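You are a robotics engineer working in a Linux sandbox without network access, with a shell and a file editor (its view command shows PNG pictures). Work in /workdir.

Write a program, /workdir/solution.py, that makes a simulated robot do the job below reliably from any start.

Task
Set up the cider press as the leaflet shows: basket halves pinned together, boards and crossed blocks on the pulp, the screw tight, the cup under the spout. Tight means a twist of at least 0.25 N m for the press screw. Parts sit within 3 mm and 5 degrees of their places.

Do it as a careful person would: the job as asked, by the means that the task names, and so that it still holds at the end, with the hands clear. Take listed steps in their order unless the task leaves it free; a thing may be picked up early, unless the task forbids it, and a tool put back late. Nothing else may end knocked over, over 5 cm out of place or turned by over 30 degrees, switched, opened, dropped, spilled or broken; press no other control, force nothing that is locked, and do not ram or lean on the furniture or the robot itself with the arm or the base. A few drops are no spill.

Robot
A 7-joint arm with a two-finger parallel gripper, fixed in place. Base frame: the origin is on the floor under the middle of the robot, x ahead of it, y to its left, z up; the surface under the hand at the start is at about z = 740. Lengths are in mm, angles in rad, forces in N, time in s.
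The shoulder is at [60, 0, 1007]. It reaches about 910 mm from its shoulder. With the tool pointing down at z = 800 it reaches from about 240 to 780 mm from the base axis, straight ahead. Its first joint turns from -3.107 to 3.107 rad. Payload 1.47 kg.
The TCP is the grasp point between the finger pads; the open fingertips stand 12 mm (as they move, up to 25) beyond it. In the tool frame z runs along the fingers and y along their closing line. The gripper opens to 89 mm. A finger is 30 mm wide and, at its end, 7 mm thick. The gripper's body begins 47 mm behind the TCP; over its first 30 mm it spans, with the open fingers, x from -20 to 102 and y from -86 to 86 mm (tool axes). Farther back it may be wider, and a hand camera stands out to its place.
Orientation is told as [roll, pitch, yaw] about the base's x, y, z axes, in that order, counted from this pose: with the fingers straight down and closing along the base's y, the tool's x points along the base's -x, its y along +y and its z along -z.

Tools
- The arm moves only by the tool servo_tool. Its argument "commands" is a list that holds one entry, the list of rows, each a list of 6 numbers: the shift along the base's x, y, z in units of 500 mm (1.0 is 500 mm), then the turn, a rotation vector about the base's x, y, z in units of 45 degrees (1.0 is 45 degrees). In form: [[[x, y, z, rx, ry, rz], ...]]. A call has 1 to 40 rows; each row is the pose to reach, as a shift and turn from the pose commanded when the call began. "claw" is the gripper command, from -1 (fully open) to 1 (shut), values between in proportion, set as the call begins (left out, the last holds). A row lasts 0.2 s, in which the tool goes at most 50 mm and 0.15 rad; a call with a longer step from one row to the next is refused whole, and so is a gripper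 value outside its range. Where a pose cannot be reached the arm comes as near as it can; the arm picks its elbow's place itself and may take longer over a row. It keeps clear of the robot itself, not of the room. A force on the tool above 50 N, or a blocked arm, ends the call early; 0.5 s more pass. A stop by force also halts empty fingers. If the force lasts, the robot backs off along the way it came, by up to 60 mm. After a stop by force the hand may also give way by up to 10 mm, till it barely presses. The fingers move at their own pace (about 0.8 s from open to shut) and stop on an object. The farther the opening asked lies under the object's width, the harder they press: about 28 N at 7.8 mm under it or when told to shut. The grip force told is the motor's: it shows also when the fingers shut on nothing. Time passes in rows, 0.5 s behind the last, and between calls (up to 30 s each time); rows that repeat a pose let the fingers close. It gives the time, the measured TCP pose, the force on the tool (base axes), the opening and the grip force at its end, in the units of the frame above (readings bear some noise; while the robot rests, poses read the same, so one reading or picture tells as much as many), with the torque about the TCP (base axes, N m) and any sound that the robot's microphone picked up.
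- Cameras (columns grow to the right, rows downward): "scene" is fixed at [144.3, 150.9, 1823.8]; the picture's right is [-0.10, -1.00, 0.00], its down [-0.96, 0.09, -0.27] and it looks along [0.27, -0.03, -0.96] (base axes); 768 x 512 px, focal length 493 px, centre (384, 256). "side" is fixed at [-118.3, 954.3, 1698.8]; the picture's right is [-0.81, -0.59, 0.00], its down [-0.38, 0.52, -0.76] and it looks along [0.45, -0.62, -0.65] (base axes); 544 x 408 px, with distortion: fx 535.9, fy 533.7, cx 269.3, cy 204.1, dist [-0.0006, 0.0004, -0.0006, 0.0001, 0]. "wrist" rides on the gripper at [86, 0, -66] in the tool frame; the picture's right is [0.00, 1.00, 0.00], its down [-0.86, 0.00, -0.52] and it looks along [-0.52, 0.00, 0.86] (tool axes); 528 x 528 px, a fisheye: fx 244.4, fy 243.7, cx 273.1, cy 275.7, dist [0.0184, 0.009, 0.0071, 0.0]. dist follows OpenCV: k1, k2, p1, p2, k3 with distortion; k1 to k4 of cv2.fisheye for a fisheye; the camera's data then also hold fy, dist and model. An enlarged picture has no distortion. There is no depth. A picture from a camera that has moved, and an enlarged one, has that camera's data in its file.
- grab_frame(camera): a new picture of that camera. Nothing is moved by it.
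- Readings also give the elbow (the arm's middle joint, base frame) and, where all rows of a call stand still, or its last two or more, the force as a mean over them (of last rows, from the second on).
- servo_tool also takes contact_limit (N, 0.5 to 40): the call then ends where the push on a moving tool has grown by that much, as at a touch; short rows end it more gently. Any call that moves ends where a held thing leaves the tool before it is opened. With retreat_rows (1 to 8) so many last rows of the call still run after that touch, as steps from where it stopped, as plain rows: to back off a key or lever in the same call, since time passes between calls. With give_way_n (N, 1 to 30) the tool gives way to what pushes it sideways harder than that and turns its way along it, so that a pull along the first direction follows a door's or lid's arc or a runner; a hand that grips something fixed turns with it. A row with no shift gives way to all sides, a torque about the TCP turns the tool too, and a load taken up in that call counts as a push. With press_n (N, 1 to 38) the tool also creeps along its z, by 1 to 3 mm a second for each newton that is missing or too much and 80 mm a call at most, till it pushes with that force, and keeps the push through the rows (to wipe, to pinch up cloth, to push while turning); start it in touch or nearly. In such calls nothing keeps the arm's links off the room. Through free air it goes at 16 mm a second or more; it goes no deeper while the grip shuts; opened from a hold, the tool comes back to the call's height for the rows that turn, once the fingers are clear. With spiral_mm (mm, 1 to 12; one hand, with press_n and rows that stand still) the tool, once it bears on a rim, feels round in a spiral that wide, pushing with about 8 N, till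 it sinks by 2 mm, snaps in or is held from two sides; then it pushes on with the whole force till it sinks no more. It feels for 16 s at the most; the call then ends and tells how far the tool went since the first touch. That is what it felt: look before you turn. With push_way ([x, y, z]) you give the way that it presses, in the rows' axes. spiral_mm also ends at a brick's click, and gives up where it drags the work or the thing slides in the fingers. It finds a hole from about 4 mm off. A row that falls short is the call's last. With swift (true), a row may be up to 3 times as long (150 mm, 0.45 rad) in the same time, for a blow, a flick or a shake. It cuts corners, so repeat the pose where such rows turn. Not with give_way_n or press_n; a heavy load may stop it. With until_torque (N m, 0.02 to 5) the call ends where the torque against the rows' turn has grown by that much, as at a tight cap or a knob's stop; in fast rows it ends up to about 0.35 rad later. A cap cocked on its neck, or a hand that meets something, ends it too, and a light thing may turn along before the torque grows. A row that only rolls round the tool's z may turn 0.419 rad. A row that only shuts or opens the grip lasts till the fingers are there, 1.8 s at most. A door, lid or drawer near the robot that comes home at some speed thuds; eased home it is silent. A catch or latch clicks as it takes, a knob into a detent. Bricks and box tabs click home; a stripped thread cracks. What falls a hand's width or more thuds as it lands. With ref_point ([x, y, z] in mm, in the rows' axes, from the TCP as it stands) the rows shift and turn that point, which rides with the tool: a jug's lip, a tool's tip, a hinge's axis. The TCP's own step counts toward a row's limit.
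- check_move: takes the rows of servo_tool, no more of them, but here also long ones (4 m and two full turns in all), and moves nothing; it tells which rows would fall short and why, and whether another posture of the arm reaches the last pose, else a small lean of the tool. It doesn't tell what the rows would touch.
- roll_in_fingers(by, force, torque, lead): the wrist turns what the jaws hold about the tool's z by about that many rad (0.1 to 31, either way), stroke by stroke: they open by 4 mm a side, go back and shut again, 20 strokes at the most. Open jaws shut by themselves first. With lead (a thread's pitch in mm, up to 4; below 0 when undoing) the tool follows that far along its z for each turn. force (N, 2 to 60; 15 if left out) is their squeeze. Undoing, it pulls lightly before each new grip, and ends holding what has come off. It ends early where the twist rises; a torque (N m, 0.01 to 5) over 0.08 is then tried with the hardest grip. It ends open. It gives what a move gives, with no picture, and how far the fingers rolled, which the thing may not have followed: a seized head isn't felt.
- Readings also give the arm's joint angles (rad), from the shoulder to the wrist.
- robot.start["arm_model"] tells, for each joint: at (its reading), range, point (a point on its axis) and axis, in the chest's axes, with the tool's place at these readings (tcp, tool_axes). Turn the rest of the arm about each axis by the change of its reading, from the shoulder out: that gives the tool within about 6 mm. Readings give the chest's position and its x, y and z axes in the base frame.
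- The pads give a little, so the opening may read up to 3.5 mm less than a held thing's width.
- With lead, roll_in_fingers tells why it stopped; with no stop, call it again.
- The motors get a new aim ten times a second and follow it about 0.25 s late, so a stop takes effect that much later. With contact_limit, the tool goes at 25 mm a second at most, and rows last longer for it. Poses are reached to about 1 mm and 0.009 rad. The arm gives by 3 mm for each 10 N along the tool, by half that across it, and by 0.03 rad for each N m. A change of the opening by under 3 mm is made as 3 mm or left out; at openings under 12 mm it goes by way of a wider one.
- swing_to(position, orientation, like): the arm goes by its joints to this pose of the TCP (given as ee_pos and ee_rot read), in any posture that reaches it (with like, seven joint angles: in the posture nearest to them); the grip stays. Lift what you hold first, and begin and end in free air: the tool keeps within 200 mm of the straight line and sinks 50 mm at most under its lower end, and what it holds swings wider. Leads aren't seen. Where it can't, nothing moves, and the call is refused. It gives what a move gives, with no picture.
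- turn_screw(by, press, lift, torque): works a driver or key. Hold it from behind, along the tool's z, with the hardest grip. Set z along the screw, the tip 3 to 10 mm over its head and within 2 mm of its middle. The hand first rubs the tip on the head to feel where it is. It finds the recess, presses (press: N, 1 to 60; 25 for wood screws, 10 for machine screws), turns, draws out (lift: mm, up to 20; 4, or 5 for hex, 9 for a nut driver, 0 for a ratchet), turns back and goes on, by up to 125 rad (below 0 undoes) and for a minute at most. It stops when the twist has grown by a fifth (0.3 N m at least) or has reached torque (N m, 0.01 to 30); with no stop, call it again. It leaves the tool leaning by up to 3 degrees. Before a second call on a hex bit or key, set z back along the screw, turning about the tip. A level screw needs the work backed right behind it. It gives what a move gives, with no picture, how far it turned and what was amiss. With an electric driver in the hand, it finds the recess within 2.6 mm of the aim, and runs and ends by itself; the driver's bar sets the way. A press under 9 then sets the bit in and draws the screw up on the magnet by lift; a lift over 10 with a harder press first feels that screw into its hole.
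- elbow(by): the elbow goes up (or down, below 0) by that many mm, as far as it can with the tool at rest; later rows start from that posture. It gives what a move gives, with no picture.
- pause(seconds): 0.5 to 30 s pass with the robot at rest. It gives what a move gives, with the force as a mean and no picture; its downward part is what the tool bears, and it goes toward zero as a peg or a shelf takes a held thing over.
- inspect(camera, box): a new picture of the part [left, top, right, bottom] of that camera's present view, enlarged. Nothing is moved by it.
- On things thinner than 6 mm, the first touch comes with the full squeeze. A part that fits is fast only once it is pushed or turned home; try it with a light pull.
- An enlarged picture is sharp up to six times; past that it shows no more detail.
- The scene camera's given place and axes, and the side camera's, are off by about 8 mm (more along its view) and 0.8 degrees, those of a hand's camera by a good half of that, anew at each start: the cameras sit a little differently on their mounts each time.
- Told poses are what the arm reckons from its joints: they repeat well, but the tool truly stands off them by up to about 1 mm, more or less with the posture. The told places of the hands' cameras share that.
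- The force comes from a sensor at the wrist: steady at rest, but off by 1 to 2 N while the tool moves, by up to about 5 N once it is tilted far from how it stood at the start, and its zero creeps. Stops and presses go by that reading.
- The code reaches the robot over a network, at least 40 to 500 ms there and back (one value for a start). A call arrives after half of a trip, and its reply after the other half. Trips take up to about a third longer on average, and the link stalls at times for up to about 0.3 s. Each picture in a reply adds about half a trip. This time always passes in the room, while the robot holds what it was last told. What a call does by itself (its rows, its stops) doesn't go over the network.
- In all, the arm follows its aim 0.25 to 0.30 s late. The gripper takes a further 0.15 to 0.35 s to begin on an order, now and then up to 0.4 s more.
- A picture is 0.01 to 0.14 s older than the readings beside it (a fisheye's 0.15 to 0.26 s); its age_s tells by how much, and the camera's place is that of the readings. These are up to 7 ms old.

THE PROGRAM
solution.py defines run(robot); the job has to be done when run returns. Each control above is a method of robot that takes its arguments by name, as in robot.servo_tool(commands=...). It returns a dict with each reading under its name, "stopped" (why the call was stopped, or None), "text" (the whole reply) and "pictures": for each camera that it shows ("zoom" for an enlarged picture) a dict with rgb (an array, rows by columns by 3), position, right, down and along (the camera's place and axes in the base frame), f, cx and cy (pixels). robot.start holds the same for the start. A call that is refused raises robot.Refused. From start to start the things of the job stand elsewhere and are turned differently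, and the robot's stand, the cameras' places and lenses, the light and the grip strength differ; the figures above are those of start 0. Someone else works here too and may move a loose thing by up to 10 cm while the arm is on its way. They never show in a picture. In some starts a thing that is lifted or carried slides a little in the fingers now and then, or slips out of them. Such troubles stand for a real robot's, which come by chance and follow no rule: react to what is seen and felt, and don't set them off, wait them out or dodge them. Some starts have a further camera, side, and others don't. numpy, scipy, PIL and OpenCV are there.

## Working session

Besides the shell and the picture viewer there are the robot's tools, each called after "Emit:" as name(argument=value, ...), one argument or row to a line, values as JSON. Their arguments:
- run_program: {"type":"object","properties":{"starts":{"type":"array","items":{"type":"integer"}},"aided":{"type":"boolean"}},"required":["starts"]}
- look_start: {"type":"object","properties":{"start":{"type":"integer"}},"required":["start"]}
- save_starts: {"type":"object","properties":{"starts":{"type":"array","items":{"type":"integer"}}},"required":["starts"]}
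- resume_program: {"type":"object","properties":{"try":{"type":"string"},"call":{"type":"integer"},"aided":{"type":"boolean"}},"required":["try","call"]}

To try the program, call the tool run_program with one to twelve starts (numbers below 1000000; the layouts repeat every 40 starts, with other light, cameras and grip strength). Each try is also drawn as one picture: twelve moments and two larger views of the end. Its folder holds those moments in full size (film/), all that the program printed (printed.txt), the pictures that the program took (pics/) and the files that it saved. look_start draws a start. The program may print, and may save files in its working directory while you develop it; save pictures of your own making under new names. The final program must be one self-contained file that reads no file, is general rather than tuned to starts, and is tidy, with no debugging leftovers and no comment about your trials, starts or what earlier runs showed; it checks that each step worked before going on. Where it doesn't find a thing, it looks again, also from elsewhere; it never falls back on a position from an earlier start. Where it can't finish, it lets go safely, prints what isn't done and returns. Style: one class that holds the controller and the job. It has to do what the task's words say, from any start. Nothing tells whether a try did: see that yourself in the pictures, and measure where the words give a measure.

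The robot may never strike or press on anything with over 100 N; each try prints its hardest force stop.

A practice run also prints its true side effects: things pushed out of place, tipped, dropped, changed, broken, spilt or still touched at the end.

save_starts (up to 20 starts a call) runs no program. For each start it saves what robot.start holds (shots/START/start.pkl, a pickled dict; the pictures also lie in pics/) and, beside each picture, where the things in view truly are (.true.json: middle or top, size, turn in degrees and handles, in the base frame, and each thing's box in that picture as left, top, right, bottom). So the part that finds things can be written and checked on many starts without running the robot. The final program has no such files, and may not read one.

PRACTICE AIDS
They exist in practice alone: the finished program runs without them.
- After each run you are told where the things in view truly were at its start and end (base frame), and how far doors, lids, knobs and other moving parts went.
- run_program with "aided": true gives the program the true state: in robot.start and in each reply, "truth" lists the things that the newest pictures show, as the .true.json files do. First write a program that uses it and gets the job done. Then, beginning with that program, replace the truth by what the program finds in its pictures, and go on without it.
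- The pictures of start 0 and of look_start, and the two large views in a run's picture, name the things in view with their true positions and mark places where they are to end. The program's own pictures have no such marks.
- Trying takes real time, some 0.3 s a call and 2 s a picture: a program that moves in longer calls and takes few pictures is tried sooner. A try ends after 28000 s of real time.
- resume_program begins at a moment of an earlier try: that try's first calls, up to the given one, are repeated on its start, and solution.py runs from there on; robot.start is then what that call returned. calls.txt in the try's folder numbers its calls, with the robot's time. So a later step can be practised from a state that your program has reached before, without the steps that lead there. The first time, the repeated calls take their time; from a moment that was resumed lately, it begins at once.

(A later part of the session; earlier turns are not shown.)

```bash
cd /workdir && sed -n 1,380p src/5_job.py
```

```text
# ---------------------------------------------------------------- the robot and the job

class Setback(Exception):
    """A step did not go as planned; near tells where to look for what has gone missing."""

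    def __init__(self, what, near=None):
        super().__init__(what)
        self.near = near


class CiderPress:
    def __init__(self, robot):
        self.robot, start = robot, robot.start
        model, chest = start["arm_model"], np.array(start["chest position"])
        self.model = Record(
            at=np.array(model["at"]), limits=np.array(model["range"]), points=model["point"] + chest,
            axes=unit(np.array(model["axis"])),
            tool=pose_of(Rotation.from_matrix(np.transpose(model["tool_axes"])).as_matrix(), model["tcp"] + chest))
        self.base = self.model.points[0]
        self.tool = np.eye(4)
        self.note(start)
        self.opening = self.gap
        self.lens = view_of(start["pictures"]["wrist"])
        self.correction = np.eye(4)
        self.stand = None
        self.things = []
        self.held = None
        self.steps = leaflet_steps()
        self.tight = False
        self.furniture = [obstacle(box(-2000, 2000, -2000, 2000, -50, 0, step=2000), shift(z=BENCH_Z)),
                          obstacle(drum(55, 0, 310), shift(*self.base[:2], BENCH_Z))]

    # ------------------------------------------------------------ the arm's geometry

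    def forward(self, joints):
        """Tool poses for rows of joint angles, with a point on each joint's axis and that axis."""
        chain, points, axes = np.tile(np.eye(4), (len(joints), 1, 1)), [], []
        for angles, point, axis in zip((joints - self.model.at).T, self.model.points, self.model.axes):
            points.append(chain[:, :3] @ [*point, 1])
            axes.append(chain[:, :3, :3] @ axis)
            link = np.tile(np.eye(4), (len(joints), 1, 1))
            link[:, :3, :3] = Rotation.from_rotvec(angles[:, None] * axis).as_matrix()
            link[:, :3, 3] = point - link[:, :3, :3] @ point
            chain = chain @ link
        return chain @ self.model.tool, np.stack(points, axis=1), np.stack(axes, axis=1)

    def inverse(self, tools):
        """Joint angles with the elbow up for each tool pose, and how awkward they are (inf: out of reach)."""
        tools = np.array(tools)
        wrist = tools[:, :3, 3] - 200 * tools[:, :3, 2] - self.base
        bearing = np.arctan2(wrist[:, 1], wrist[:, 0])
        yaw = np.arctan2(-tools[:, 1, 0] - tools[:, 0, 1], tools[:, 1, 1] - tools[:, 0, 0])
        joints = np.outer(bearing, [1, 0, 0, 0, 0, 0, 1]) + [0, 0.2, 0, 1.9, 0, 1.05, pi]
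        joints[:, 6] -= yaw
        low, high = self.model.limits.T + [[0.1], [-0.1]]
        low[2:], high[2:] = [0, 0.62, -2.4, 0.1, -9], [0, 3.1, 2.4, 2.9, 19]
        for _ in range(22):
            reached, points, axes = self.forward(joints)
            angles = Rotation.from_matrix(tools[:, :3, :3] @ reached[:, :3, :3].transpose(0, 2, 1)).as_rotvec()
            miss = np.c_[tools[:, :3, 3] - reached[:, :3, 3], 300 * angles]
            slopes = np.dstack([np.cross(axes, reached[:, None, :3, 3] - points), 300 * axes])
            slopes[:, 2] = 0
            step = np.linalg.solve(slopes @ slopes.transpose(0, 2, 1) + 30 * np.eye(7), slopes @ miss[..., None])
            joints = np.clip(joints + step[..., 0] / np.maximum(1, np.abs(step).max(axis=1) / 0.5), low, high)
        joints[:, 6] = (joints[:, 6] + pi) % (2 * pi) - pi
        roll = np.abs(joints[:, 6])
        strain = (2 * ramp(roll, 2.2, 2.85) ** 2 + ramp(joints[:, 3], 1.0, 0.6) ** 2
                  + ramp(joints[:, 3], 2.8, 3.1) ** 2 + ramp(joints[:, 5], 0.6, 0.1) ** 2
                  + ramp(np.abs(joints[:, 4]), 0.8, 2.0) ** 2)
        return joints, np.where((norm(miss, axis=1) < 0.5) & (roll < 2.85), strain, np.inf)

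    def within_reach(self, tool):
        """The nearest pose that the arm reaches easily, going from that one toward the middle of its range."""
        outward = (tool[:3, 3] - self.base) * [1, 1, 0]
        way = (400 - norm(outward)) * unit(outward)
        tools = [shift(*share * way) @ tool for share in np.linspace(0, 1, 12)]
        joints, _ = self.inverse(tools)
        misses = norm(self.forward(joints)[0] - tools, axis=(1, 2))
        return tools[np.argmax((misses < 0.5) & (joints[:, 3] > 0.78) & (joints[:, 3] < 2.85))]

    def obstacles(self, without=None):
        things = [self.stand, *self.things] if self.stand else []
        return self.furniture + [obstacle(SHAPES[t.kind], t.pose) for t in things
                                 if t is not without and t is not self.held]

    def room(self, joints, gap, obstacles, load=()):
        """How far hand, arm and load stay from each obstacle (columns) in each posture (rows), up to 40 mm."""
        tools, axles, _ = self.forward(joints)
        hand = hand_shape(round(gap))
        carried = np.vstack([hand.points, np.reshape(load, (-1, 3)), [[0, 0, -190], [0, 0, -250]]])
        forearm = axles[:, 3:4] + np.linspace(0, 1, 6)[:, None] * (axles[:, 4:5] - axles[:, 3:4])
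        points = np.hstack([carried @ tools[:, :3, :3].transpose(0, 2, 1) + tools[:, None, :3, 3], forearm])
        margins = np.r_[hand.margins, np.zeros(len(load)), 55, 60, np.full(6, 75)]
        room = np.full((len(joints), len(obstacles)), 40.0)
        points = points.astype(np.float32)
        squares = (points ** 2).sum(axis=2)
        for column, body in enumerate(obstacles):
            distances = squares - points @ np.float32(2 * body.middle) + np.float32(body.middle @ body.middle)
            rows, near = np.nonzero(distances < np.float32(body.radius + margins + 40) ** 2)
            for first in range(0, len(rows), 20000):
                r, n = rows[first:first + 20000], near[first:first + 20000]
                np.minimum.at(room[:, column], r, depth_outside(points[r, n], body.solids) - margins[n])
        return room

    # ------------------------------------------------------------ moving

    def note(self, reply):
        """Takes in the readings of a reply. They are noisy, so a tool pose that agrees with them is kept."""
        self.joints, self.gap = np.array(reply["joint angles"]), reply["finger_gap"]
        self.force = np.array(reply["ft_force"])
        read = pose_of(Rotation.from_euler("xyz", reply["ee_rot"]).as_matrix(), reply["ee_pos"]) @ TOOL_DOWN
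        way, angle = apart(read, self.tool)
        if reply["stopped"] or way > 1.5 or angle > 0.008:
            self.tool = read
        return reply

    def follow(self, poses, **options):
        """Runs the tool through the poses, one a row. Tells whether it got through without a stop."""
        for first in range(0, len(poses), 40):
            chunk = poses[first:first + 40]
            rows = [[*(p[:3, 3] - self.tool[:3, 3]) / 500, *untwist(p @ inv(self.tool))[3:] / (pi / 4)] for p in chunk]
            self.tool = chunk[-1]
            reply = self.note(self.robot.servo_tool(commands=[np.round(rows, 6).tolist()], **options))
            if reply["stopped"] or apart(self.tool, chunk[-1])[0] > 4: dbg("   stop", str(reply["stopped"])[:50], "of", len(rows), six(inv(chunk[-1]) @ self.tool), self.force)  #D
            if reply["stopped"]:
                return False
        return apart(self.tool, poses[-1])[0] < 8

    def line(self, goal, step=20.0, **options):
        return self.follow(paced([self.tool, goal], step) + [goal], **options)

    def set_opening(self, opening):
        if abs(opening - self.opening) > 1:
            self.opening = opening
            self.follow([self.tool] * 4, claw=float(np.clip(1 - (opening + 0.4) / 44.6, -1, 1)))

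    def route(self, goal):
        """Tool poses of a way to the goal, by the joints and over whatever lies between."""
        load = apply(self.held.in_hand, outline_of(SHAPES[self.held.kind], 1e4 * X)[::3, :3]) if self.held else ()
        obstacles, routes = self.obstacles(), []
        far = norm(goal[:2, 3] - self.tool[:2, 3]) > 110
        for height in BENCH_Z + np.array([0, 170, 230, 290, 350, 410, 470])[int(far):]:
            stops = [shift(z=height - p[2, 3]) @ p if p[2, 3] < height else None for p in (self.tool, goal)]
            stops = [self.tool, *[self.within_reach(p) for p in stops if p is not None], goal]
            joints, _ = self.inverse(stops)
            joints[0, 6] += 2 * pi * round((self.joints[6] - joints[0, 6]) / (2 * pi))
            if stops[1] is not goal and stops[1][2, 3] > self.tool[2, 3] and self.tool[2, 3] < height:
                joints[1, 6] += 2 * pi * round((joints[0, 6] - joints[1, 6]) / (2 * pi))
            path = np.vstack([np.linspace(a, b, int(norm((b - a) * [30, 25, 0, 20, 12, 12, 6])) + 1, endpoint=False)
                              for a, b in zip(joints, joints[1:])] + [joints[-1]])
            tools = self.forward(path)[0]
            room = self.room(path, self.gap, obstacles, load)
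            wanted = np.minimum(*[room[k] + 0.15 * norm(tools[:, :3, 3] - tools[k, :3, 3], axis=1)[:, None]
                                  for k in (0, -1)])
            spare = (room - np.minimum(wanted, 28)).min()
            if room.min() >= min(3, room[0].min() - 1, room[-1].min() - 1):
                routes.append((spare, [self.tool, *tools[1:-1], goal], room.min(axis=1)))
                if spare > -4:
                    break
        if not routes:
            raise Setback("no free way for the arm")
        if spare < -4: dbg("   route", height, round(spare), len(path))  #D
        return max(routes, key=lambda route: route[0])[1:]

    def travel(self, goal):
        tools, room = self.route(goal)
        airy = np.flatnonzero(room[1:-1] > 39) + 1
        legs = [tools]
        if abs(self.joints[2]) > 0.3 and len(airy) and not self.held:
            legs = [tools[:airy[0] + 1], tools[airy[0]:]]
        for leg in legs:
            if leg is not legs[0]:
                self.swing(leg[0])
            if not self.follow(paced(leg, 35 if self.held else 48) + leg[-1:]):
                raise Setback("the arm was stopped on its way")
        if abs(self.joints[2]) > 0.6: dbg("   joints", self.joints - self.inverse([goal])[0][0])  #D

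    def swing(self, goal):
        """Brings the elbow back up, which drifts aside in the course of the rows."""
        angles = Rotation.from_matrix((goal @ TOOL_DOWN)[:3, :3]).as_euler("xyz")
        try:
            self.note(self.robot.swing_to(position=goal[:3, 3].tolist(), orientation=angles.tolist(),
                                          like=self.inverse([goal])[0][0].tolist()))
        except self.robot.Refused:
            dbg("   swing refused")  #D
            pass

    # ------------------------------------------------------------ looking

    def frame_around(self, things):
        """The part of the hand camera's picture that holds the things."""
        self.lens.pose = self.tool @ CAMERA_MOUNT @ self.correction
        pixels = project(self.lens, np.vstack([apply(t.pose, points_of(SHAPES[t.kind])) for t in things]))
        return np.clip([pixels.min(axis=0) - 14, pixels.max(axis=0) + 14], 95, 445).astype(int)

    def look(self, *things):
        """A view from the hand camera, enlarged around the things where some are given."""
        picture = None
        if things and np.diff(corners := self.frame_around(things), axis=0).min() > 25:
            picture = self.robot.inspect(camera="wrist", box=corners.ravel().tolist())["pictures"]["zoom"]
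        view = view_of(picture or self.robot.grab_frame(camera="wrist")["pictures"]["wrist"], self.correction)
        if picture:
            view.grey = self.lens.grey
        self.lens.grey = view.grey
        self.tool = view.told @ inv(CAMERA_MOUNT)
        hand = hand_shape(round(self.gap))
        view.hand = [planes @ inv(self.tool) for planes in hand.solids]
        view.hand_corners = [apply(self.tool, corners) for corners in hand.corners]
        keep(self, view)  #D
        return view

    def vantage(self, point, yaw, slant, distance):
        """A tool pose whose camera looks at the point; yaw counts from the point's bearing, slant from the plumb."""
        bearing = np.arctan2(*(point - self.base)[1::-1])
        camera = shift(*point) @ turn((bearing + yaw) * Z) @ turn(-slant * Y) @ TOOL_DOWN @ turn(pi / 2 * Z)
        return self.within_reach(camera @ shift(z=-distance) @ inv(CAMERA_MOUNT))

    def solids(self, near, without=()):
        """The solids of the things around a pose, which may hide what stands there."""
        return [planes @ inv(t.pose) for t in [self.stand, *self.things]
                if id(t) not in map(id, without) and apart(t.pose, near)[0] < 330 for planes in SHAPES[t.kind].solids]

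    def best_fit(self, form, starts, views, **options):
        return max((fit(form, pose, views, **options) for pose in starts), key=lambda found: found.quality,
                   default=Record(quality=0.0))

    def find_stand(self, views):
        middle = self.base + [390, 150, 0]
        found = max((self.best_fit(SHAPES["stand"], sightings(SHAPES["stand"], view, middle, 600, cell=5, count=3),
                                   [view], reach=10) for view in views), key=lambda found: found.quality)
        dbg("stand", found.quality)  #D
        if found.quality > 0.35:
            self.stand = Record(kind="stand", pose=found.pose, seated=True)
        return found.quality > 0.35

    def calibrate(self, views):
        """Finds how the camera truly sits on the hand, from views of the stand."""
        form, play = SHAPES["stand"], np.r_[ON_SURFACE, 6, 6, 6, 0.02, 0.02, 0.02]
        singles = [fit(form, self.stand.pose, [view], reach=10) for view in views]
        scans = [scan(v, visible_edges(v, form, s.pose, []), s.pose, 1.5) for v, s in zip(views, singles)]
        start, drift = self.stand.pose, np.r_[np.zeros(6), untwist(self.correction)]
        frame = shift(*start[:3, 3])
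        for width in (None, None, 3.0, 2.0, 1.5, 1.0, 1.0):
            rows, offsets, weights = [], [], []
            for view, single, scanned in zip(views, singles, scans):
                if width:
                    scanned = scan(view, visible_edges(view, form, self.stand.pose, []), self.stand.pose, width)
                    offset, weight = nearest_edges(scanned)
                else:
                    seen = apply(view.pose @ inv(view.told @ self.correction), scanned.points)
                    modelled = apply(self.stand.pose @ inv(single.pose), scanned.points)
                    offset, weight = ((seen - modelled) * scanned.normals).sum(axis=1), np.ones(len(seen))
                rows.append(np.c_[leverage(scanned, frame), -leverage(scanned, view.pose)])
                offsets.append(offset)
                weights.append(weight)
            drift += solve(np.vstack(rows), np.hstack(offsets), np.hstack(weights), play, drift, (width or 15) / 3)
            self.stand.pose = frame @ twist(drift[:6]) @ inv(frame) @ start
            for view in views:
                view.pose = view.told @ twist(drift[6:])
        self.correction = twist(drift[6:])
        shares = [np.mean(np.abs(offset) < 0.6) for offset in offsets]
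        dbg("calibration", drift[6:9], drift[9:] * 1000, np.array(shares), np.array([s.quality for s in singles]))  #D
        return min(shares) > 0.5

    def find_furniture(self, view):
        """Finds the bench, and with it the wall at its end, and the leaflets that stand on it."""
        middle, ahead = self.stand.pose[:3, 3], self.ahead
        yaw = np.arctan2(ahead[1], ahead[0])
        form, corner = SHAPES["bench"], middle - 300 * ahead - 450 * np.cross(Z, ahead)
        bench = self.best_fit(form, sightings(form, view, corner, 250, (yaw - 0.3, yaw + 0.3), 5), [view], reach=8)
        if bench.quality > 0.25:
            self.furniture.append(obstacle(box(0, 900, -300, -12, 0, 1200, step=300), bench.pose))
        form = SHAPES["leaflet"]
        starts = sightings(form, view, middle + 170 * ahead, 260, (yaw - 0.4, yaw + 0.4), 5)
        leaflet = self.best_fit(form, [p for p in starts if (p[:3, 3] - middle) @ ahead > 60], [view], reach=8)
        if leaflet.quality > 0.3:
            self.furniture += [obstacle(form, leaflet.pose @ shift(y=y)) for y in (0, 440)]
        dbg("bench", bench.quality, untwist(bench.pose), "leaflet", leaflet.quality, untwist(inv(bench.pose) @ leaflet.pose))  #D

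    def vacant(self, kind, pose):
        """Whether a thing can stand there without running into another."""
        others = self.solids(pose)
        points = apply(pose, SHAPES[kind].edges[:, :3] * 0.9 + 0.1 * SHAPES[kind].edges[:, :3].mean(axis=0))
        return not others or np.mean(depth_outside(points, others) < -1) < 0.08

    def candidates(self, kind, view, middle):
        """Poses about the middle where a thing of that kind may be."""
        racks = [t.pose for t in self.things if t.kind == "rack"]
        if kind == "pin":
            return [rack @ shift(x, 0, 40) for rack in racks for x in (-65, -10)]
        rest = LYING_SCREW if kind == "screw" else np.eye(4)
        yaws = (0, 2 * pi if kind == "screw" else 0.01 if kind in ROUND else 2 * pi / SYMMETRY[kind])
        poses = [pose @ rest for pose in sightings(moved(rest, SHAPES[kind]), view, middle, 330, yaws, 3, 6 + PARTS[kind])]
        if kind == "screw":
            poses = [pose @ turn(k * pi / 9 * Z) for pose in [rack @ shift(60) for rack in racks] + poses
                     for k in range(3)]
        return poses

    def refit(self, kind, pose, view, reach=6.0, without=(), rise=0.02):
        """Fits a thing that rests on something, whose height is known to within the rise."""
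        others = self.solids(pose, without)
        if kind == "screw" and not upright(pose):
            return fit(SHAPES[kind], pose, [view], others, np.array([20, 0.5, 20, 0.3, 0.05, 0.2]), reach,
                       pose @ shift(z=110) @ turn((np.arctan2(*pose[2, 1::-1]) - pi / 2) * Z))
        play = np.r_[ON_SURFACE[:2], rise, ON_SURFACE[3:5], 5e-5 if kind in ROUND else 0.5]
        return fit(SHAPES[kind], pose, [view], others, play, reach)

    def missing(self):
        return [kind for kind, count in PARTS.items() if sum(t.kind == kind for t in self.things) < count]

    def in_sight(self, thing, view):
        """Whether most of a thing shows in the view."""
        form = SHAPES[thing.kind]
        points = apply(thing.pose, points_of(form))
        shown = in_picture(view, project(view, points)) & ~hidden(points + Z, view.pose[:3, 3],
                                                                  view.hand + self.solids(thing.pose, [thing]))
        return shown.mean() > 0.6

    def check_loose(self, view, middle, radius):
        """Forgets the loose things about the middle that are not where they were. Tells whether all are."""
        loose = [t for t in self.things if not t.seated and t is not self.held
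                 and norm((t.pose[:3, 3] - middle)[:2]) < radius and self.in_sight(t, view)]
        gone = []
        for thing in loose:
            found = self.refit(thing.kind, thing.pose, view, 5, [thing])
            if found.quality < 0.5 or displacement(thing, found.pose) > 3:
                found = self.refit(thing.kind, thing.pose, self.look(thing), 8, [thing])
                dbg("   doubt", thing.kind, round(found.edges, 2), round(found.colour, 2), found.count, six(inv(thing.pose) @ found.pose), err(thing))  #D
                if found.quality < 0.45:
                    gone.append(thing)
                else:
                    thing.pose = found.pose
        self.forget(gone)
        return not gone

    def forget(self, things):
        self.things = [t for t in self.things if id(t) not in map(id, things)]

    def search(self, point, yaw):
        """Looks down at that part of the bench for the missing things; each has to pass in an enlarged picture."""
        self.travel(self.vantage(point, yaw, 0, 450))
        view = self.look()
        self.check_loose(view, point, 330)
        for kind in self.missing():
            fits = [self.refit(kind, pose, view, 7) for pose in self.candidates(kind, view, point)
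                    if kind in ("pin", "screw") or self.vacant(kind, pose)]
            tried = []
            for found in sorted(fits, key=lambda found: -found.quality * (0.4 + 0.6 * found.alone)):
                thing = Record(kind=kind, pose=found.pose, seated=False)
                known = tried + [t for t in self.things if t.kind == kind]
                if (kind not in self.missing() or len(tried) > PARTS[kind] + 2 or found.quality < 0.3
                        or not self.in_sight(thing, view) or any(displacement(t, found.pose) < 5 for t in known)
                        or kind not in ("pin", "screw") and not self.vacant(kind, found.pose)):
                    continue
                tried.append(thing)
                close = self.refit(kind, found.pose, self.look(thing), 5)
                thing.pose = close.pose
                dbg("   cand", kind, np.array([found.quality, found.alone, close.edges, close.colour, close.alone]), close.count, err(thing))  #D
                if close.quality * (0.4 + 0.6 * close.alone) > 0.6:
                    self.things.append(thing)

    def find_missing(self, near=None):
        """Looks for the missing things: first near that point, then over the whole bench, each time from elsewhere."""
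        middle, left = self.stand.pose[:3, 3], np.cross(Z, self.ahead)
        lookouts = [(middle + x * self.ahead + y * left, yaw) for x, y, yaw in (
            (-70, 200, -pi / 2), (-70, -200, pi / 2), (-200, 0, pi / 2), (-150, 330, -pi / 2), (-150, -330, pi / 2),
            (80, 250, pi), (80, -250, pi), (-100, 150, pi / 2), (-100, -150, -pi / 2))]
        if near is not None:
            lookouts.insert(0, (np.r_[near[:2], BENCH_Z], np.copysign(pi / 2, (middle - near) @ left)))
        for point, yaw in lookouts:
            if self.missing():
                self.search(point, yaw)
        dbg("missing", self.missing())  #D

    def survey(self):
        """Finds the stand, the camera's true place, the furniture and all parts."""
        if not self.find_stand([view_of(p) for name, p in self.robot.start["pictures"].items() if name != "side"]):
            for bearing in (0.0, 0.8, -0.5, 1.4):
                self.travel(self.vantage(apply(turn(bearing * Z), [500, 0, BENCH_Z]), pi / 2, 0, 480))
```

```bash
cd /workdir && sed -n 381,745p src/5_job.py
```

```text
                if self.find_stand([self.look()]):
                    break
            else:
                raise Setback("the press stand was not found")
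        for _ in range(3):
            self.travel(self.vantage(self.stand.pose[:3, 3], pi / 2, 0, 470))
            wide = self.look()
            self.find_stand([wide])
            close = [self.look(self.stand)]
            for yaw, slant, distance in ((1.0, 0.6, 300), (pi, 0.6, 300), (-1.0, 0.6, 300), (-pi / 2, 0, 330)):
                self.travel(self.vantage(apply(self.stand.pose, [0, 0, 100]), yaw, slant, distance))
                close.append(self.look(self.stand))
            if self.calibrate(close):
                break
        spout = self.stand.pose[:3, 0]
        self.ahead = spout * np.sign(spout @ (self.stand.pose[:3, 3] - self.base))
        wide.pose = wide.told @ self.correction
        self.find_furniture(wide)
        self.find_missing()
        self.mark_work_area()

    def mark_work_area(self):
        """The part of the bench that the press's things span."""
        points = np.vstack([apply(t.pose, SHAPES[t.kind].edges[::5, :3]) for t in [self.stand, *self.things]
                            if t.kind != "screw"])
        self.work_area = solid(points[:, :2], 0, 2000).solids[0]

    def track_press(self, view):
        """Fits the stand and what sits on it anew, so that the next move counts from this very picture."""
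        seated = [t for t in [self.stand, *self.things] if t.seated]
        form = joined(*[moved(inv(self.stand.pose) @ t.pose, SHAPES[t.kind]) for t in seated])
        found = fit(form, self.stand.pose, [view], self.solids(self.stand.pose, seated), reach=3)
        dbg("   press", round(found.quality, 2), found.count, six(inv(self.stand.pose) @ found.pose))  #D
        if found.quality < 0.35:
            raise Setback("the press is not where it was")
        change = found.pose @ inv(self.stand.pose)
        for thing in seated:
            thing.pose = change @ thing.pose

    def track(self, thing, view, reach=6.0, rise=0.02):
        """Fits a resting thing anew. Tells how far it lies from where it was thought to be."""
        found = self.refit(thing.kind, thing.pose, view, reach, [thing], rise)
        dbg("   track", thing.kind, round(found.edges, 2), round(found.colour, 2), found.count, six(inv(thing.pose) @ found.pose))  #D
        if found.quality < 0.4:
            self.forget([thing])
            raise Setback(f"the {thing.kind} is not where it was", thing.pose[:3, 3])
        change, thing.pose = displacement(thing, found.pose), found.pose
        return change

    def fit_in_hand(self, view, pose):
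        """Fits the held thing, which may have slid down between the pads or swung about their middle."""
        closing = self.tool[:3, 1]
        across = unit(np.cross(closing, Z))
        frame = pose_of(np.c_[across, closing, np.cross(across, closing)], apply(self.tool, [0, 0, fingertip(self.gap) - 7]))
        return fit(SHAPES[self.held.kind], pose, [view], (), IN_FINGERS, 6, frame)

    def track_held(self):
        """Follows the held thing where it has slid in the fingers."""
        thing = self.held
        if self.gap < thing.grip_gap - 4:
            self.held = None
            self.forget([thing])
            raise Setback(f"the {thing.kind} has slipped out", self.tool[:3, 3])
        thing.pose = self.tool @ thing.in_hand
        view = self.look(thing)
        found = self.fit_in_hand(view, self.tool @ thing.in_hand @ inv(thing.bias))
        dbg("   held", round(found.edges, 2), round(found.colour, 2), found.count, six(inv(self.tool) @ found.pose @ thing.bias @ inv(thing.in_hand)), self.gap, hand_err(self, found.pose @ thing.bias))  #D
        if found.quality > 0.35:
            thing.in_hand = inv(self.tool) @ found.pose @ thing.bias
        thing.pose = self.tool @ thing.in_hand

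    # ------------------------------------------------------------ taking and placing

    def grip_costs(self, grips, paths, gaps, obstacles, limit):
        """What each grip costs on its path of tool poses: inf out of reach or without room.

        Room is checked in the order of the cost so far, and only up to the limit's number of good grips.
        """
        joints, strain = self.inverse(np.reshape(paths, (-1, 4, 4)))
        joints, strain = joints.reshape(len(paths), -1, 7), strain.reshape(len(paths), -1).max(axis=1) + grips
        costs = np.full(len(paths), np.inf)
        for k in np.argsort(strain)[:np.isfinite(strain).sum()]:
            room = self.room(joints[k], gaps[k], obstacles).min(axis=0)
            if room.min() > 0.3:
                costs[k] = strain[k] + np.sum(2 * ramp(room, 3.5, 0) + 0.3 * ramp(room, 25, 5))
                if np.isfinite(costs).sum() >= limit:
                    break
        return costs

    def take_costs(self, thing, grips, obstacles, limit=60):
        lift = shift(z=lift_of(thing))
        paths = [[tool, tool @ shift(z=-35), tool @ shift(z=-70), lift @ tool]
                 for tool in (thing.pose @ grip.tool for grip in grips)]
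        return self.grip_costs([g.cost for g in grips], paths, [g.opening for g in grips], obstacles, limit)

    def best_put(self, thing, grips, costs, targets, ways):
        """Of the grips at these costs and the target poses, the best pair for setting the thing down."""
        pairs = list(product(np.flatnonzero(np.isfinite(costs)), targets))
        if not pairs:
            return Record(cost=np.inf)
        paths = [[shift(*way) @ target @ grips[k].tool for way in [0 * Z, 45 * Z, *ways]] for k, target in pairs]
        totals = self.grip_costs([costs[k] for k, _ in pairs], paths, [grips[k].opening - 3 for k, _ in pairs],
                                 self.obstacles(thing), 25)
        k, target = pairs[np.argmin(totals)]
        return Record(cost=totals.min(), thing=thing, grip=grips[k], target=target, ways=ways, spot=None)

    def plans(self, thing, spots, obstacles=None):
        """For each spot on the press, the best way to bring the thing there in one grip."""
        grips = grips_of(thing)
        costs = self.take_costs(thing, grips, obstacles or self.obstacles())
        ways = WAY_IN[thing.kind] @ self.stand.pose[:3, :3].T
        plans = []
        for spot in spots:
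            targets = [self.stand.pose @ spot.pose @ spin for spin in spins(SYMMETRY[thing.kind])]
            plans.append(self.best_put(thing, grips, costs, targets, ways))
            plans[-1].spot = spot
        return plans

    def built_up(self, kind):
        """The obstacles that the press will be when a thing of that kind has its turn."""
        last = max(k for k, step in enumerate(self.steps) if step[0] == kind)
        return [obstacle(SHAPES[name], self.stand.pose @ spot.pose) for name, spots in self.steps[:last] for spot in spots]

    def stopover(self, thing, spots):
        """A plan that sets the thing down on a free part of the bench, from where one grip gets it to a spot."""
        grips, others = grips_of(thing), self.obstacles(thing)
        costs = self.take_costs(thing, grips, self.obstacles())
        rest = np.eye(4)
        if thing.kind == "screw":
            rest = LYING_SCREW @ turn((pi - np.arctan2(*thing.pose[2, 1::-1])) * Z)
        points = apply(rest, SHAPES[thing.kind].edges[:, :3])
        middle = (points.min(axis=0) + points.max(axis=0)) / 2 * [1, 1, 0]
        later = others + self.built_up(thing.kind)
        grid = np.array([[x, y, BENCH_Z + 10] for x in range(-300, 800, 20) for y in range(-600, 900, 20)])
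        grid = grid[depth_outside(grid, [self.work_area]) < -20]
        space = depth_outside(grid, [s for body in later[1:] for s in body.solids]) - norm((points - middle)[:, :2], axis=1).max()
        merit = np.minimum(space, 60) - 0.2 * np.abs(norm((grid - self.base)[:, :2], axis=1) - 450)
        merit += 0.3 * np.minimum(norm(grid - self.stand.pose[:3, 3], axis=1), 300)
        merit[space < 6] = -np.inf
        for _ in range(4):
            if np.isinf(merit.max()) or np.isinf(costs.min()):
                break
            centre = grid[np.argmax(merit)]
            merit[norm(grid - centre, axis=1) < 70] = -np.inf
            options = []
            for spin in spins(8 if SYMMETRY[thing.kind] < 3 or thing.kind == "screw" else 1):
                there = Record(kind=thing.kind, pose=shift(*centre[:2], BENCH_Z) @ spin @ shift(*-middle) @ rest)
                turns = spins(1 if thing.kind == "screw" else SYMMETRY[thing.kind])
                plan = self.best_put(thing, grips, costs, [there.pose @ t for t in turns], [40 * Z, 12 * Z])
                if np.isfinite(plan.cost):
                    plan.cost += min(p.cost for p in self.plans(there, spots, later + [obstacle(SHAPES[thing.kind], there.pose)]))
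                    options.append(plan)
            best = min(options, key=lambda plan: plan.cost, default=Record(cost=np.inf))
            if np.isfinite(best.cost):
                return best
        return Record(cost=np.inf)

    def choose(self, kind, spots):
        """The next move toward filling the spots: of the best assignment, the harder half first."""
        checkpoint(self)  #D
        loose = [thing for thing in self.things if thing.kind == kind and not thing.seated]
        for thing, spot in product(loose, spots):
            if norm(apply(inv(self.stand.pose @ spot.pose) @ thing.pose, MIDDLES[kind]) - MIDDLES[kind]) < 15:
                loose, spots = [thing], [spot]
        table = [self.plans(thing, spots) for thing in loose]
        options = [[table[row][column] for column, row in enumerate(rows)]
                   for rows in permutations(range(len(loose)), len(spots))] or table
        best = min(options, key=lambda plans: sum(min(plan.cost, 20) for plan in plans), default=[])
        dbg("plan", kind, np.array([[p.cost for p in row] for row in table]).tolist().__repr__()[:0], np.array([[p.cost for p in row] for row in table]).ravel())  #D
        direct = [plan for plan in best if np.isfinite(plan.cost)]
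        if direct:
            return max(direct, key=lambda plan: plan.cost)
        for thing in loose:
            plan = self.stopover(thing, spots)
            if np.isfinite(plan.cost):
                return plan
        raise Setback(f"no grip was found for the {kind}")

    def walled_in(self, thing):
        """Whether the press, once built up, will leave no good grip on the thing."""
        obstacles = self.furniture + [obstacle(SHAPES[t.kind], t.pose) for t in (self.stand, thing)]
        return self.take_costs(thing, grips_of(thing), obstacles + self.built_up(thing.kind), 10).min() > 6

    def take(self, plan):
        thing, grip = plan.thing, plan.grip
        self.set_opening(grip.opening)
        above, was = thing.pose @ grip.tool @ shift(z=-70), thing.pose
        self.travel(self.within_reach(shift(z=max(0, BENCH_Z + 165 - above[2, 3])) @ above))
        if not self.check_loose(self.look(), was[:3, 3], 220) or displacement(thing, was) > 8:
            raise Setback(f"something has been moved near the {thing.kind}", was[:3, 3])
        self.travel(thing.pose @ grip.tool @ shift(z=-70))
        for back in (35, 0):
            if self.track(thing, self.look(thing), 5) > 8:
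                raise Setback(f"the {thing.kind} has been moved")
            if not self.line(thing.pose @ grip.tool @ shift(z=-back), 8, contact_limit=6):
                raise Setback(f"the fingers met something on their way to the {thing.kind}")
        self.set_opening(-1)
        dbg("   gap", self.gap, self.force)  #D
        if abs(self.gap - grip.width + 1.5) > 4.5:
            self.set_opening(grip.opening)
            raise Setback(f"the fingers missed the {thing.kind}")
        view = self.look(thing)
        self.track(thing, view, 3)
        self.held, thing.seated, thing.grip_gap = thing, False, self.gap
        thing.in_hand = inv(self.tool) @ thing.pose
        thing.bias = inv(self.fit_in_hand(view, thing.pose).pose) @ thing.pose
        dbg("   bias", six(thing.in_hand @ thing.bias @ inv(thing.in_hand)), err(thing), hand_err(self, thing.pose, True))  #D
        if not self.line(shift(z=lift_of(thing)) @ self.tool, 10):
            raise Setback(f"the {thing.kind} did not come up")

    def aim(self, plan):
        """Where the thing is to go, by the latest pictures."""
        return self.stand.pose @ plan.on_stand if plan.spot else plan.target

    def carry(self, poses, step, limit):
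        """Takes the held thing through these poses, as far as it gets without a touch."""
        tools = [self.tool, *[pose @ inv(self.held.in_hand) for pose in poses]]
        return self.follow(paced(tools, step) + tools[-1:], contact_limit=limit)

    def lower(self, plan, attempt):
        """Brings the held thing in along its way and down onto its place."""
        aside = SEARCH[attempt] @ self.stand.pose[:3, :3].T
        for way in plan.ways[attempt > 0:]:
            self.carry([shift(*way + aside) @ self.aim(plan)], 8, 5)
            self.track_held()
            if plan.spot:
                self.track_press(self.look())
        self.carry([shift(*way + aside) @ self.aim(plan) for way in (plan.ways[-1], -0.8 * Z)], 3, 4)

    def insert_pin(self, plan, attempt):
        """Leans the pin, so that the prong under the camera goes in first and draws its eye to the right distance."""
        target = self.aim(plan)
        near = np.sign((self.tool @ CAMERA_MOUNT - plan.thing.pose)[:3, 3] @ plan.thing.pose[:3, 1])
        self.carry([shift(z=34) @ plan.thing.pose @ shift(z=target[2, 3] - plan.thing.pose[2, 3] + 6 * (attempt == 0)),
                    target @ shift(0, -26 * near, 40)], 8, 5)
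        self.track_held()
        view = self.look(*[Record(kind="pin", pose=target @ shift(x, y, -8)) for x, y in oblong(-16, 16, -16, 16)])
        eyes = []
        for half in (spot.thing for spot in self.steps[0][1]):
            eye = min(EYES, key=lambda eye: norm(apply(half.pose, eye) - target[:3, 3]))
            found = fit(SHAPES[half.kind], half.pose, [view], self.solids(half.pose, [half]), AT_JOINT, 3,
                        shift(*apply(half.pose, eye)))
            dbg("   half", round(found.edges, 2), round(found.colour, 2), found.count, apply(found.pose, eye) - apply(half.pose, eye))  #D
            if found.quality > 0.3:
                half.pose = found.pose
            eyes.append(apply(inv(target) @ half.pose, eye))
        back, front = sorted(eyes, key=lambda eye: eye[1])
        target = target @ shift(*(back + front)[:2] / 2) @ turn(np.arctan2(*(front - back)[:2] * [-1, 1]) * Z)
        plan.on_stand, half_span = inv(self.stand.pose) @ target, norm(front - back) / 2
        dbg("   eyes", back, front)  #D
        target = target @ shift(y=1.2 * (0, 1, -1, 2, -2)[attempt])

        def prong(side, height, lean):
            return target @ shift(0, side * half_span, height) @ turn(-near * lean * X) @ shift(0, -side * 12, 24)

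        if self.carry([prong(near, 12, PIN_LEAN), prong(near, 6, PIN_LEAN)], 8, 4) and \
                self.carry([prong(near, -2, PIN_LEAN), prong(-near, 24 * np.sin(PIN_LEAN) - 2, PIN_LEAN),
                            prong(-near, -2, 0), prong(-near, -5, 0)], 1.5, 4):
            self.carry([prong(-near, -25.5, 0) @ shift(y=near * np.clip(half_span - 12, -0.5, 0.5))], 3, 6)

    def put(self, plan):
        thing, plan.on_stand = plan.thing, inv(self.stand.pose) @ plan.target
        self.travel(shift(*plan.ways[0]) @ plan.target @ inv(thing.in_hand))
        for attempt in range(5):
            (self.insert_pin if plan.spot and thing.kind == "pin" else self.lower)(plan, attempt)
            self.track_held()
            short = (thing.pose - self.aim(plan))[2, 3]
            dbg("   short", round(short, 1), self.force, err(thing))  #D
            if short < 3 or thing.kind == "screw" and short < 8:
                break
        else:
            raise Setback(f"the {thing.kind} did not go down into its place")
        self.release(plan.grip.opening - 3)
        self.line(shift(z=45) @ self.tool, 10)
        if plan.spot:
            self.track_press(self.look())
        target = self.aim(plan)
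        thing.pose = shift(z=short * (thing.kind == "screw")) @ target
        self.track(thing, self.look(thing), 5, 1.0)
        off, turned = apart(shift(z=(target - thing.pose)[2, 3]) @ thing.pose, target)
        dbg("   seated", six(inv(target) @ thing.pose), err(thing))  #D
        thing.pose = shift(z=(target - thing.pose)[2, 3] + short * (thing.kind == "screw")) @ thing.pose
        if plan.spot:
            plan.spot.tries += 1
            if off < 1.8 and turned < 0.05 or thing.kind in ("pin", "screw") or plan.spot.tries > 2:
                thing.seated, plan.spot.thing = True, thing

    def release(self, opening):
        self.held = None
        self.set_opening(opening)

    def carry_out(self, plan):
        dbg("   grip", plan.thing.kind, six(plan.grip.tool @ TOOL_DOWN), plan.grip.opening, plan.cost, "to", six(plan.spot.pose if plan.spot else plan.target))  #D
        self.take(plan)
        self.put(plan)

    def tighten(self, screw):
        """Turns the screw down by its knob until it is tight."""
        checkpoint(self)  #D
        opening = 68
        grips = [self.stand.pose @ shift(z=inv(self.stand.pose)[2] @ screw.pose[:, 3] + 106 + fingertip(56)) @ spin @ TOOL_DOWN
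                 for spin in spins(24)]
        joints, strain = self.inverse(grips)
        grip = grips[np.argmin(strain + np.abs(joints[:, 6]))]
        self.set_opening(opening)
        self.travel(shift(z=40) @ grip)
        self.track(screw, self.look(screw), 5)
        dbg("   screw", six(inv(self.stand.pose) @ screw.pose))  #D
        self.line(grip, 8, contact_limit=5)
        for _ in range(4):
            reply = self.note(self.robot.roll_in_fingers(by=31, force=20, torque=0.5, lead=3))
            dbg({k: v for k, v in reply.items() if k not in ('text', 'truth', 'pictures')}, reply['text'][-400:])  #D
            self.opening = self.gap
            self.look(screw)
            if reply["stopped"]:
                break
        self.line(shift(z=45) @ self.tool, 10)

    def back_off(self):
        """Frees the hand after a setback: sets down what it holds, and rises."""
        self.line(shift(z=30) @ self.tool, 8, contact_limit=10)
        if self.held:
            self.track_held()
            raise NotImplementedError("set down")

    def next_step(self):
        """Does the next thing that the leaflet asks for. Tells whether there was any."""
        for kind, spots in self.steps:
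            free = [spot for spot in spots if spot.thing is None]
            if free:
                self.carry_out(self.choose(kind, free))
                return True
            if kind == "screw" and not self.tight:
                self.tighten(spots[0].thing)
                self.tight = True
                return True
        return False

    def assemble(self):
        setback = None
        for _ in range(6):
            try:
                if setback:
                    self.back_off()
                    self.find_missing(setback.near)
                while self.next_step():
                    pass
                return
            except Setback as trouble:
                dbg("SETBACK", trouble)  #D
                setback = trouble

    def run(self):
        self.survey()
        for kind, spots in dict(self.steps[2:]).items():
            for thing in [t for t in self.things if t.kind == kind and self.walled_in(t)]:
                plan = self.stopover(thing, spots)
                if np.isfinite(plan.cost):
                    self.carry_out(plan)
        self.assemble()


def run(robot):
    debug_run(robot); return  #D
    CiderPress(robot).run()
```

```bash
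cd /workdir && cat dev/hook.py dev/lib.py dev/show.py dev/log.sh dev/build.sh dev/truth.py; cat dev/plansim.py dev/world.py
```

```text
import pickle, traceback, time as _time
np.set_printoptions(precision=2, suppress=True, linewidth=220)
_D = Record(views=[], truth=[], calls=0, time=0, file=None, t0=_time.time())
_NAMES = {'press stand':'stand','basket half':'basket half','pressing board':'board','pressing block':'block','thrust disc':'disc','locking pin':'pin','juice cup':'cup','press screw':'screw','pin rack':'rack'}
_MID = {'stand':(30,0,84.5),'basket half':(38.5,0,55),'board':(31,0,13),'block':(0,0,10),'disc':(0,0,9),'pin':(0,0,2),'cup':(0,0,26),'rack':(0,0,20),'screw':(0,0,61.5)}
def dbg(*a):
    if _D.file is None: _D.file = open('dbg.txt', 'w')
    a = [round(float(x), 2) if isinstance(x, (float, np.floating)) else x for x in a]
    print(f'{_D.calls:3d}', *a, file=_D.file, flush=True)
def six(p):
    s = untwist(p); return '[%.1f %.1f %.1f | %.1f %.1f %.1f]' % (*s[:3], *np.degrees(s[3:]))
def err(t):
    c = apply(t.pose, _MID[t.kind]); ds = [c - o['centre'] for o in _D.truth if _NAMES.get(o['name']) == t.kind]
    return 'E(%.1f %.1f %.1f) z%.1f' % (*min(ds, key=norm), t.pose[2,3]-740) if ds else '@(%.0f %.0f %.0f)' % tuple(c)
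def hand_err(job, pose, first=False):
    t = job.held; c = apply(pose, _MID[t.kind]); os_ = [o for o in _D.truth if _NAMES.get(o['name']) == t.kind]
    if not os_: return ''
    o = min(os_, key=lambda o: norm(o['centre'] - c)); h = apply(inv(job.tool), o['centre']); mine = apply(inv(job.tool), c)
    if first: _D.h0 = h; _D.m0 = mine; return ''
    return 'T(%.1f %.1f %.1f) M(%.1f %.1f %.1f) tilt %s/%.0f' % (*(h - _D.h0), *(mine - _D.m0), o['tilt'], np.degrees(np.arccos(min(1, pose[2, 2]))))
def keep(job, view):
    _D.views.append(dict(call=_D.calls, rgb=cv2.imencode('.png', _D.picture['rgb'])[1], picture={k: v for k, v in _D.picture.items() if k != 'rgb'}, gap=job.gap, correction=job.correction,
        things=[(t.kind, (job.tool @ t.in_hand if t is job.held else t.pose).copy(), t is job.held) for t in ([job.stand] if job.stand else []) + job.things], truth=_D.truth))
class _Spy:
    def __init__(s, r): s.r = r; s.start = r.start; s.Refused = r.Refused; _D.truth = r.start.get('truth', [])
    def __getattr__(s, n):
        def f(**k):
            _D.calls += 1
            o = getattr(s.r, n)(**k); _D.time = o.get('time', _D.time)
            if o.get('truth'): _D.truth = o['truth']
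            if o.get('pictures'): _D.picture = list(o['pictures'].values())[-1]
            for line in o['text'].split('\n'):
                if any(w in line.lower() for w in ('sound', 'heard', 'thud', 'click', 'crack')): dbg('   TEXT', line[:200])
            if n in ('roll_in_fingers',) or 'spiral_mm' in k or 'until_torque' in k: dbg('   TEXT', o['text'][:330].replace('\n', '; '))
            return o
        return f
_STATES = {}
def checkpoint(job):
    d = {k: v for k, v in job.__dict__.items() if k not in ('robot', 'lens')}
    d['lens'] = Record(**{k: v for k, v in job.lens.__dict__.items() if k not in ('image', 'tones', 'blurred')})
    _STATES[_D.calls] = pickle.dumps((d, _D.truth)); dbg('CHECKPOINT')
_RESUME = None
def debug_run(robot):
    try:
        if _RESUME:
            import base64, zlib
            job = CiderPress.__new__(CiderPress); job.robot = _Spy(robot); d, _D.truth = pickle.loads(zlib.decompress(base64.b64decode(_RESUME[1])))
            job.__dict__.update(d); _D.calls = _RESUME[0]
            for (k, old), (_, new) in zip(job.steps, leaflet_steps()):
                for a, b in zip(old, new):
                    if a.thing is None: a.pose = b.pose
            exec(_RESUME[2])
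        else:
            job = CiderPress(_Spy(robot)); job.run()
    except Exception as e:
        dbg(traceback.format_exc()); print('EXC', repr(e))
    dbg('END time', _D.time, 'real', round(_time.time() - _D.t0), 'cpu', round(_time.process_time()))
    pickle.dump(_D.views, open('views.pkl', 'wb')); pickle.dump(_STATES, open('states.pkl', 'wb'))
import sys,pickle,time,glob; sys.path.insert(0,'/workdir/dev')
for _f in sorted(glob.glob('/workdir/src/[1-5]_*.py'))+['/workdir/dev/hook.py']: exec(compile(open(_f).read(),_f,'exec'))
from truth import truth
from montage import montage
def dbg(*a):
    if VERBOSE: print(*[round(float(x), 2) if isinstance(x, (float, np.floating)) else x for x in a])
VERBOSE=True
def checkpoint(job): pass
NAMES=_NAMES
def true_pose(o):
    k=NAMES.get(o['name']); c=o['centre']; y=radians(o['yaw'])
    off={'stand':(-90,30,84.5),'basket half':(90,38.5,55),'board':(90,31,13),'block':(0,0,10),'disc':(0,0,9),'pin':(0,0,2),'cup':(0,0,26),'rack':(0,0,20),'screw':(0,0,61.5)}[k]
    return k,shift(*c)@turn((y+radians(off[0]))*Z)@shift(-off[1],0,-off[2])
def add_hand(v,gap):
    tool=v.told@inv(CAMERA_MOUNT); h=hand_shape(round(gap)); v.hand=moved(tool,h).solids; v.hand_corners=[apply(tool,c) for c in h.corners]
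    return v
def rundir(n):
    a,_,b=str(n).partition('_'); return glob.glob(f'/workdir/runs/{int(a):03d}_'+(f'start{b}' if b else '*'))[0]
def load(n): return pickle.load(open(rundir(n)+'/views.pkl','rb'))
def mkview(d,corr=None):
    v=add_hand(view_of({**d['picture'],'rgb':cv2.imdecode(d['rgb'],1)},d['correction'] if corr is None else corr),d['gap']); v.call=d['call']; v.things=d['things']; return v
def draw(v,items,scale=1,rgb=None):
    im=np.clip(v.image**2-10,0,255).astype(np.uint8)[:,:,::-1]; im=cv2.resize(im,None,fx=scale,fy=scale,interpolation=cv2.INTER_CUBIC).copy()
    for form,pose,col,*oth in items:
        e=visible_edges(v,form,pose,oth[0] if oth else [])
        for p in (project(v,apply(pose,e[:,:3]))+.5)*scale-.5: cv2.circle(im,(int(p[0]*16),int(p[1]*16)),8,col,-1,cv2.LINE_AA,4)
    if hasattr(v,'call'): cv2.putText(im,str(v.call),(3,16),0,0.6,(0,255,255),1)
    return im
def state(n,c=None):
    S=pickle.load(open(rundir(n)+'/states.pkl','rb')); job=CiderPress.__new__(CiderPress); job.__dict__.update(pickle.loads(S[c or max(S)])[0]); return job
# usage: show.py run scale overlay(0/1) calls...
import sys; sys.path.insert(0,'/workdir/dev'); from lib import *
D=load(sys.argv[1]); sc=float(sys.argv[2]); ims=[]
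for c in map(int,sys.argv[4:]):
    v=mkview(min(D,key=lambda d:abs(d['call']-c)))
    its=[(SHAPES[k],p,(0,0,255) if h else (0,255,0),[s@inv(q) for kk,q,_ in v.things if q is not p for s in SHAPES[kk].solids]) for k,p,h in v.things] if sys.argv[3]=='1' else []
    ims.append(draw(v,its,sc))
montage(ims,'/tmp/m1.png',min(len(ims),max(1,int(1600/528/sc))))
#!/bin/bash
# log.sh RUN [grep -v pattern]: condensed logs
for d in /workdir/runs/$(printf %03d $1)_start${3:-*}; do echo "== $(basename $d)"; cut -c1-${W:-150} $d/dbg.txt | grep -v '^  *File\|\^\^\|^$\|CHECK' | grep -v "${2:-zzzz}"; done
#!/bin/bash
# build.sh            -> clean final;  build.sh dbg [RUN CALL [code]] -> with hook (resuming from that checkpoint)
cd /workdir
if [ "$1" = dbg ]; then cat src/[1-5]_*.py dev/hook.py > solution.py; else cat src/[1-5]_*.py | grep -v '#D$' > solution.py; fi
if [ -n "$2" ]; then python3 dev/embed.py "$2" "$3" "${4:-job.assemble()}"; fi
python3 -c "import ast;ast.parse(open('solution.py').read())" && wc -l solution.py
import json,numpy as np
def truth(s):
    th=[]
    for c in ('scene','side','wrist'):
        try: t=json.load(open(f'/workdir/shots/{s%40}/pics/000_{c}.true.json'))['things']
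        except FileNotFoundError: continue
        for o in t:
            if not any(o['name']==p['name'] and o['centre']==p['centre'] for p in th): th.append(o)
    return th
import sys; sys.path.insert(0,'/workdir/dev'); import lib; from lib import *
lib.VERBOSE=False
W=pickle.load(open('/workdir/dev/worlds.pkl','rb'))
def world(s):
    st=pickle.load(open(f'/workdir/shots/{s}/start.pkl','rb')); job=CiderPress(Record(start=st)); w=W[s]
    job.stand=Record(kind='stand',pose=w['stand'],seated=True); job.furniture=job.furniture+w['furniture'][2:]; job.bench=w['bench']
    job.things=[Record(kind=k,pose=p,seated=False) for k,p in w['things']]
    return job
def lean(t): return round(np.degrees(np.arccos(min(1,-t[2,2]))))
def why(job,t,spots):
    import collections
    names=['floor','col','wall','leaf','leaf2','stand']+[x.kind for x in job.things]; G=grips_of(t); obs=job.obstacles()
    tools=[t.pose@g.tool for g in G]; j,s=job.inverse([shift(z=lift_of(t))@a if b==35 else a@shift(z=-b) for a in tools for b in(0,35,70)]); j=j.reshape(-1,3,7); ok=np.isfinite(s.reshape(-1,3).max(axis=1))
    R=[(job.room(j[k],G[k].opening,obs).min(axis=0),k) for k in np.flatnonzero(ok)]; R.sort(key=lambda r:-r[0].min()); good=[k for r,k in R if r.min()>.3]
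    msg=f'   {t.kind} r={norm(t.pose[:2,3]-[60,0]):.0f} grips {len(G)} reach {ok.sum()} free {len(good)} '
    if not good: return msg+str([(lean(G[k].tool),{n:round(v) for n,v in zip(names,r) if v<.3}) for r,k in R[:4]])
    names=['floor','col','wall','leaf','leaf2','stand']+[x.kind for x in job.things if x is not t]; obs=job.obstacles(t); n=SYMMETRY[t.kind]; P=[]
    for sp in spots:
        pr=[(k,turn(2*pi*i/n*Z)) for k in good for i in range(n)]; ways=[(0,0,0),*WAY_IN[t.kind]]
        j,s=job.inverse([job.stand.pose@shift(*w)@sp.pose@a@G[k].tool for k,a in pr for w in ways]); j=j.reshape(len(pr),-1,7); ok=np.isfinite(s.reshape(len(pr),-1).max(axis=1))
        P+=[(job.room(j[i],G[pr[i][0]].width+7,obs).min(axis=0),pr[i][0]) for i in np.flatnonzero(ok)[:400]]
    P.sort(key=lambda r:-r[0].min())
    return msg+f'leans {sorted({lean(G[k].tool) for k in good})} put reach {len(P)} '+str([(lean(G[k].tool),{n:round(v) for n,v in zip(names,r) if v<.3}) for r,k in P[:3]])
def apply_plan(job,p,out):
    out.append((f'{p.thing.kind[:3]}{p.cost:.1f}/' if p.cost>3.2 or p.thing.kind=='screw' else '')+str(lean(p.grip.tool))+('' if p.spot else 'STAGE'))
    p.thing.pose=p.target
    if p.spot: p.thing.seated=True; p.spot.thing=p.thing
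if __name__=='__main__':
  for s in (map(int,sys.argv[1:]) if len(sys.argv)>1 else range(40)):
    job=world(s); job.mark_work_area(); out=[]; notes=[]; t0=time.time()
    for kind, spots in dict(job.steps[2:]).items():
        for t in [t for t in job.things if t.kind==kind and job.walled_in(t)]:
            p=job.stopover(t,spots); out.append('early-'+kind)
            if np.isfinite(p.cost): apply_plan(job,p,out)
            else: out.append('FAIL')
    for kind,spots in job.steps:
        for it in range(5):
            loose=[t for t in job.things if t.kind==kind and not t.seated]; free=[p for p in spots if p.thing is None]
            if not free or not loose: break
            try: apply_plan(job,job.choose(kind,free),out)
            except Setback:
                out.append(kind[:3].upper()+':XXX'); notes.append(why(job,loose[0],free)); loose[0].pose=job.stand.pose@free[0].pose; loose[0].seated=True; free[0].thing=loose[0]
    print(s,' '.join(out),f't{time.time()-t0:.0f}',*['\n'+n for n in notes],flush=True)
# true worlds of the 40 layouts for offline planning (furniture and lying screws from the scene picture)
import sys; sys.path.insert(0,'/workdir/dev'); import lib; from lib import *
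lib.VERBOSE=False
W={}
for s in range(40):
    st=pickle.load(open(f'/workdir/shots/{s}/start.pkl','rb')); job=CiderPress(Record(start=st))
    T=[(o,*true_pose(o)) for o in truth(s) if o['name'] in NAMES]
    S=[p for o,k,p in T if k=='stand'][0]; S[2,3]=740
    v=view_of(st['pictures']['scene'])
    for it in range(3):
        fs=[(p,fit(SHAPES[k],p,[v],reach=20/(1+2*it))) for o,k,p in T if k in('stand','basket half','rack','disc','board','block')]
        fs=[(p,f) for p,f in fs if f.quality>.45]
        a=np.array([f.pose[:2,3] for p,f in fs]); b=np.array([p[:2,3] for p,f in fs]); ok=norm(a-b-np.median(a-b,axis=0),axis=1)<14; a,b=a[ok],b[ok]
        za,zb=(a-a.mean(0))@[1,1j],(b-b.mean(0))@[1,1j]; m=(zb*za.conj()).sum()/(abs(za)**2).sum()
        c=v.pose[:3,3].copy(); v.pose=shift(*b.mean(0))@turn(np.angle(m)*Z)@shift(*-a.mean(0))@v.pose; v.pose[2,3]+=(abs(m)-1)*1080
    job.stand=Record(kind='stand',pose=S,seated=True); job.find_furniture([v])
    things=[]
    for o,k,p in T:
        if k=='stand': continue
        if k=='screw' and o['tilt']>20:
            c=np.array(o['centre']); st_=[shift(*c)@turn(a*Z)@turn(radians(o['tilt'])*Y)@shift(z=-61.5) for a in np.arange(0,2*pi,.15)]
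            w=add_hand(view_of(st['pictures']['wrist']),89)
            p=max(st_,key=lambda q:fit(SHAPES[k],q,[v],reach=4).quality+fit(SHAPES[k],q,[w],reach=8).quality)
        things.append((k,p))
    W[s]=dict(stand=S,things=things,furniture=job.furniture,bench=getattr(job,'bench',None))
    sc=[p for k,p in things if k=='screw']; B=W[s]['bench']
    print(s,len(things),len(job.furniture),six(B) if B is not None else None,'screw in bench',(apply(inv(B)@sc[0],[[0,0,0],[0,0,115]])[:,:2].round().ravel() if sc and B is not None and not upright(sc[0]) else ''))
pickle.dump(W,open('/workdir/dev/worlds.pkl','wb'))
```

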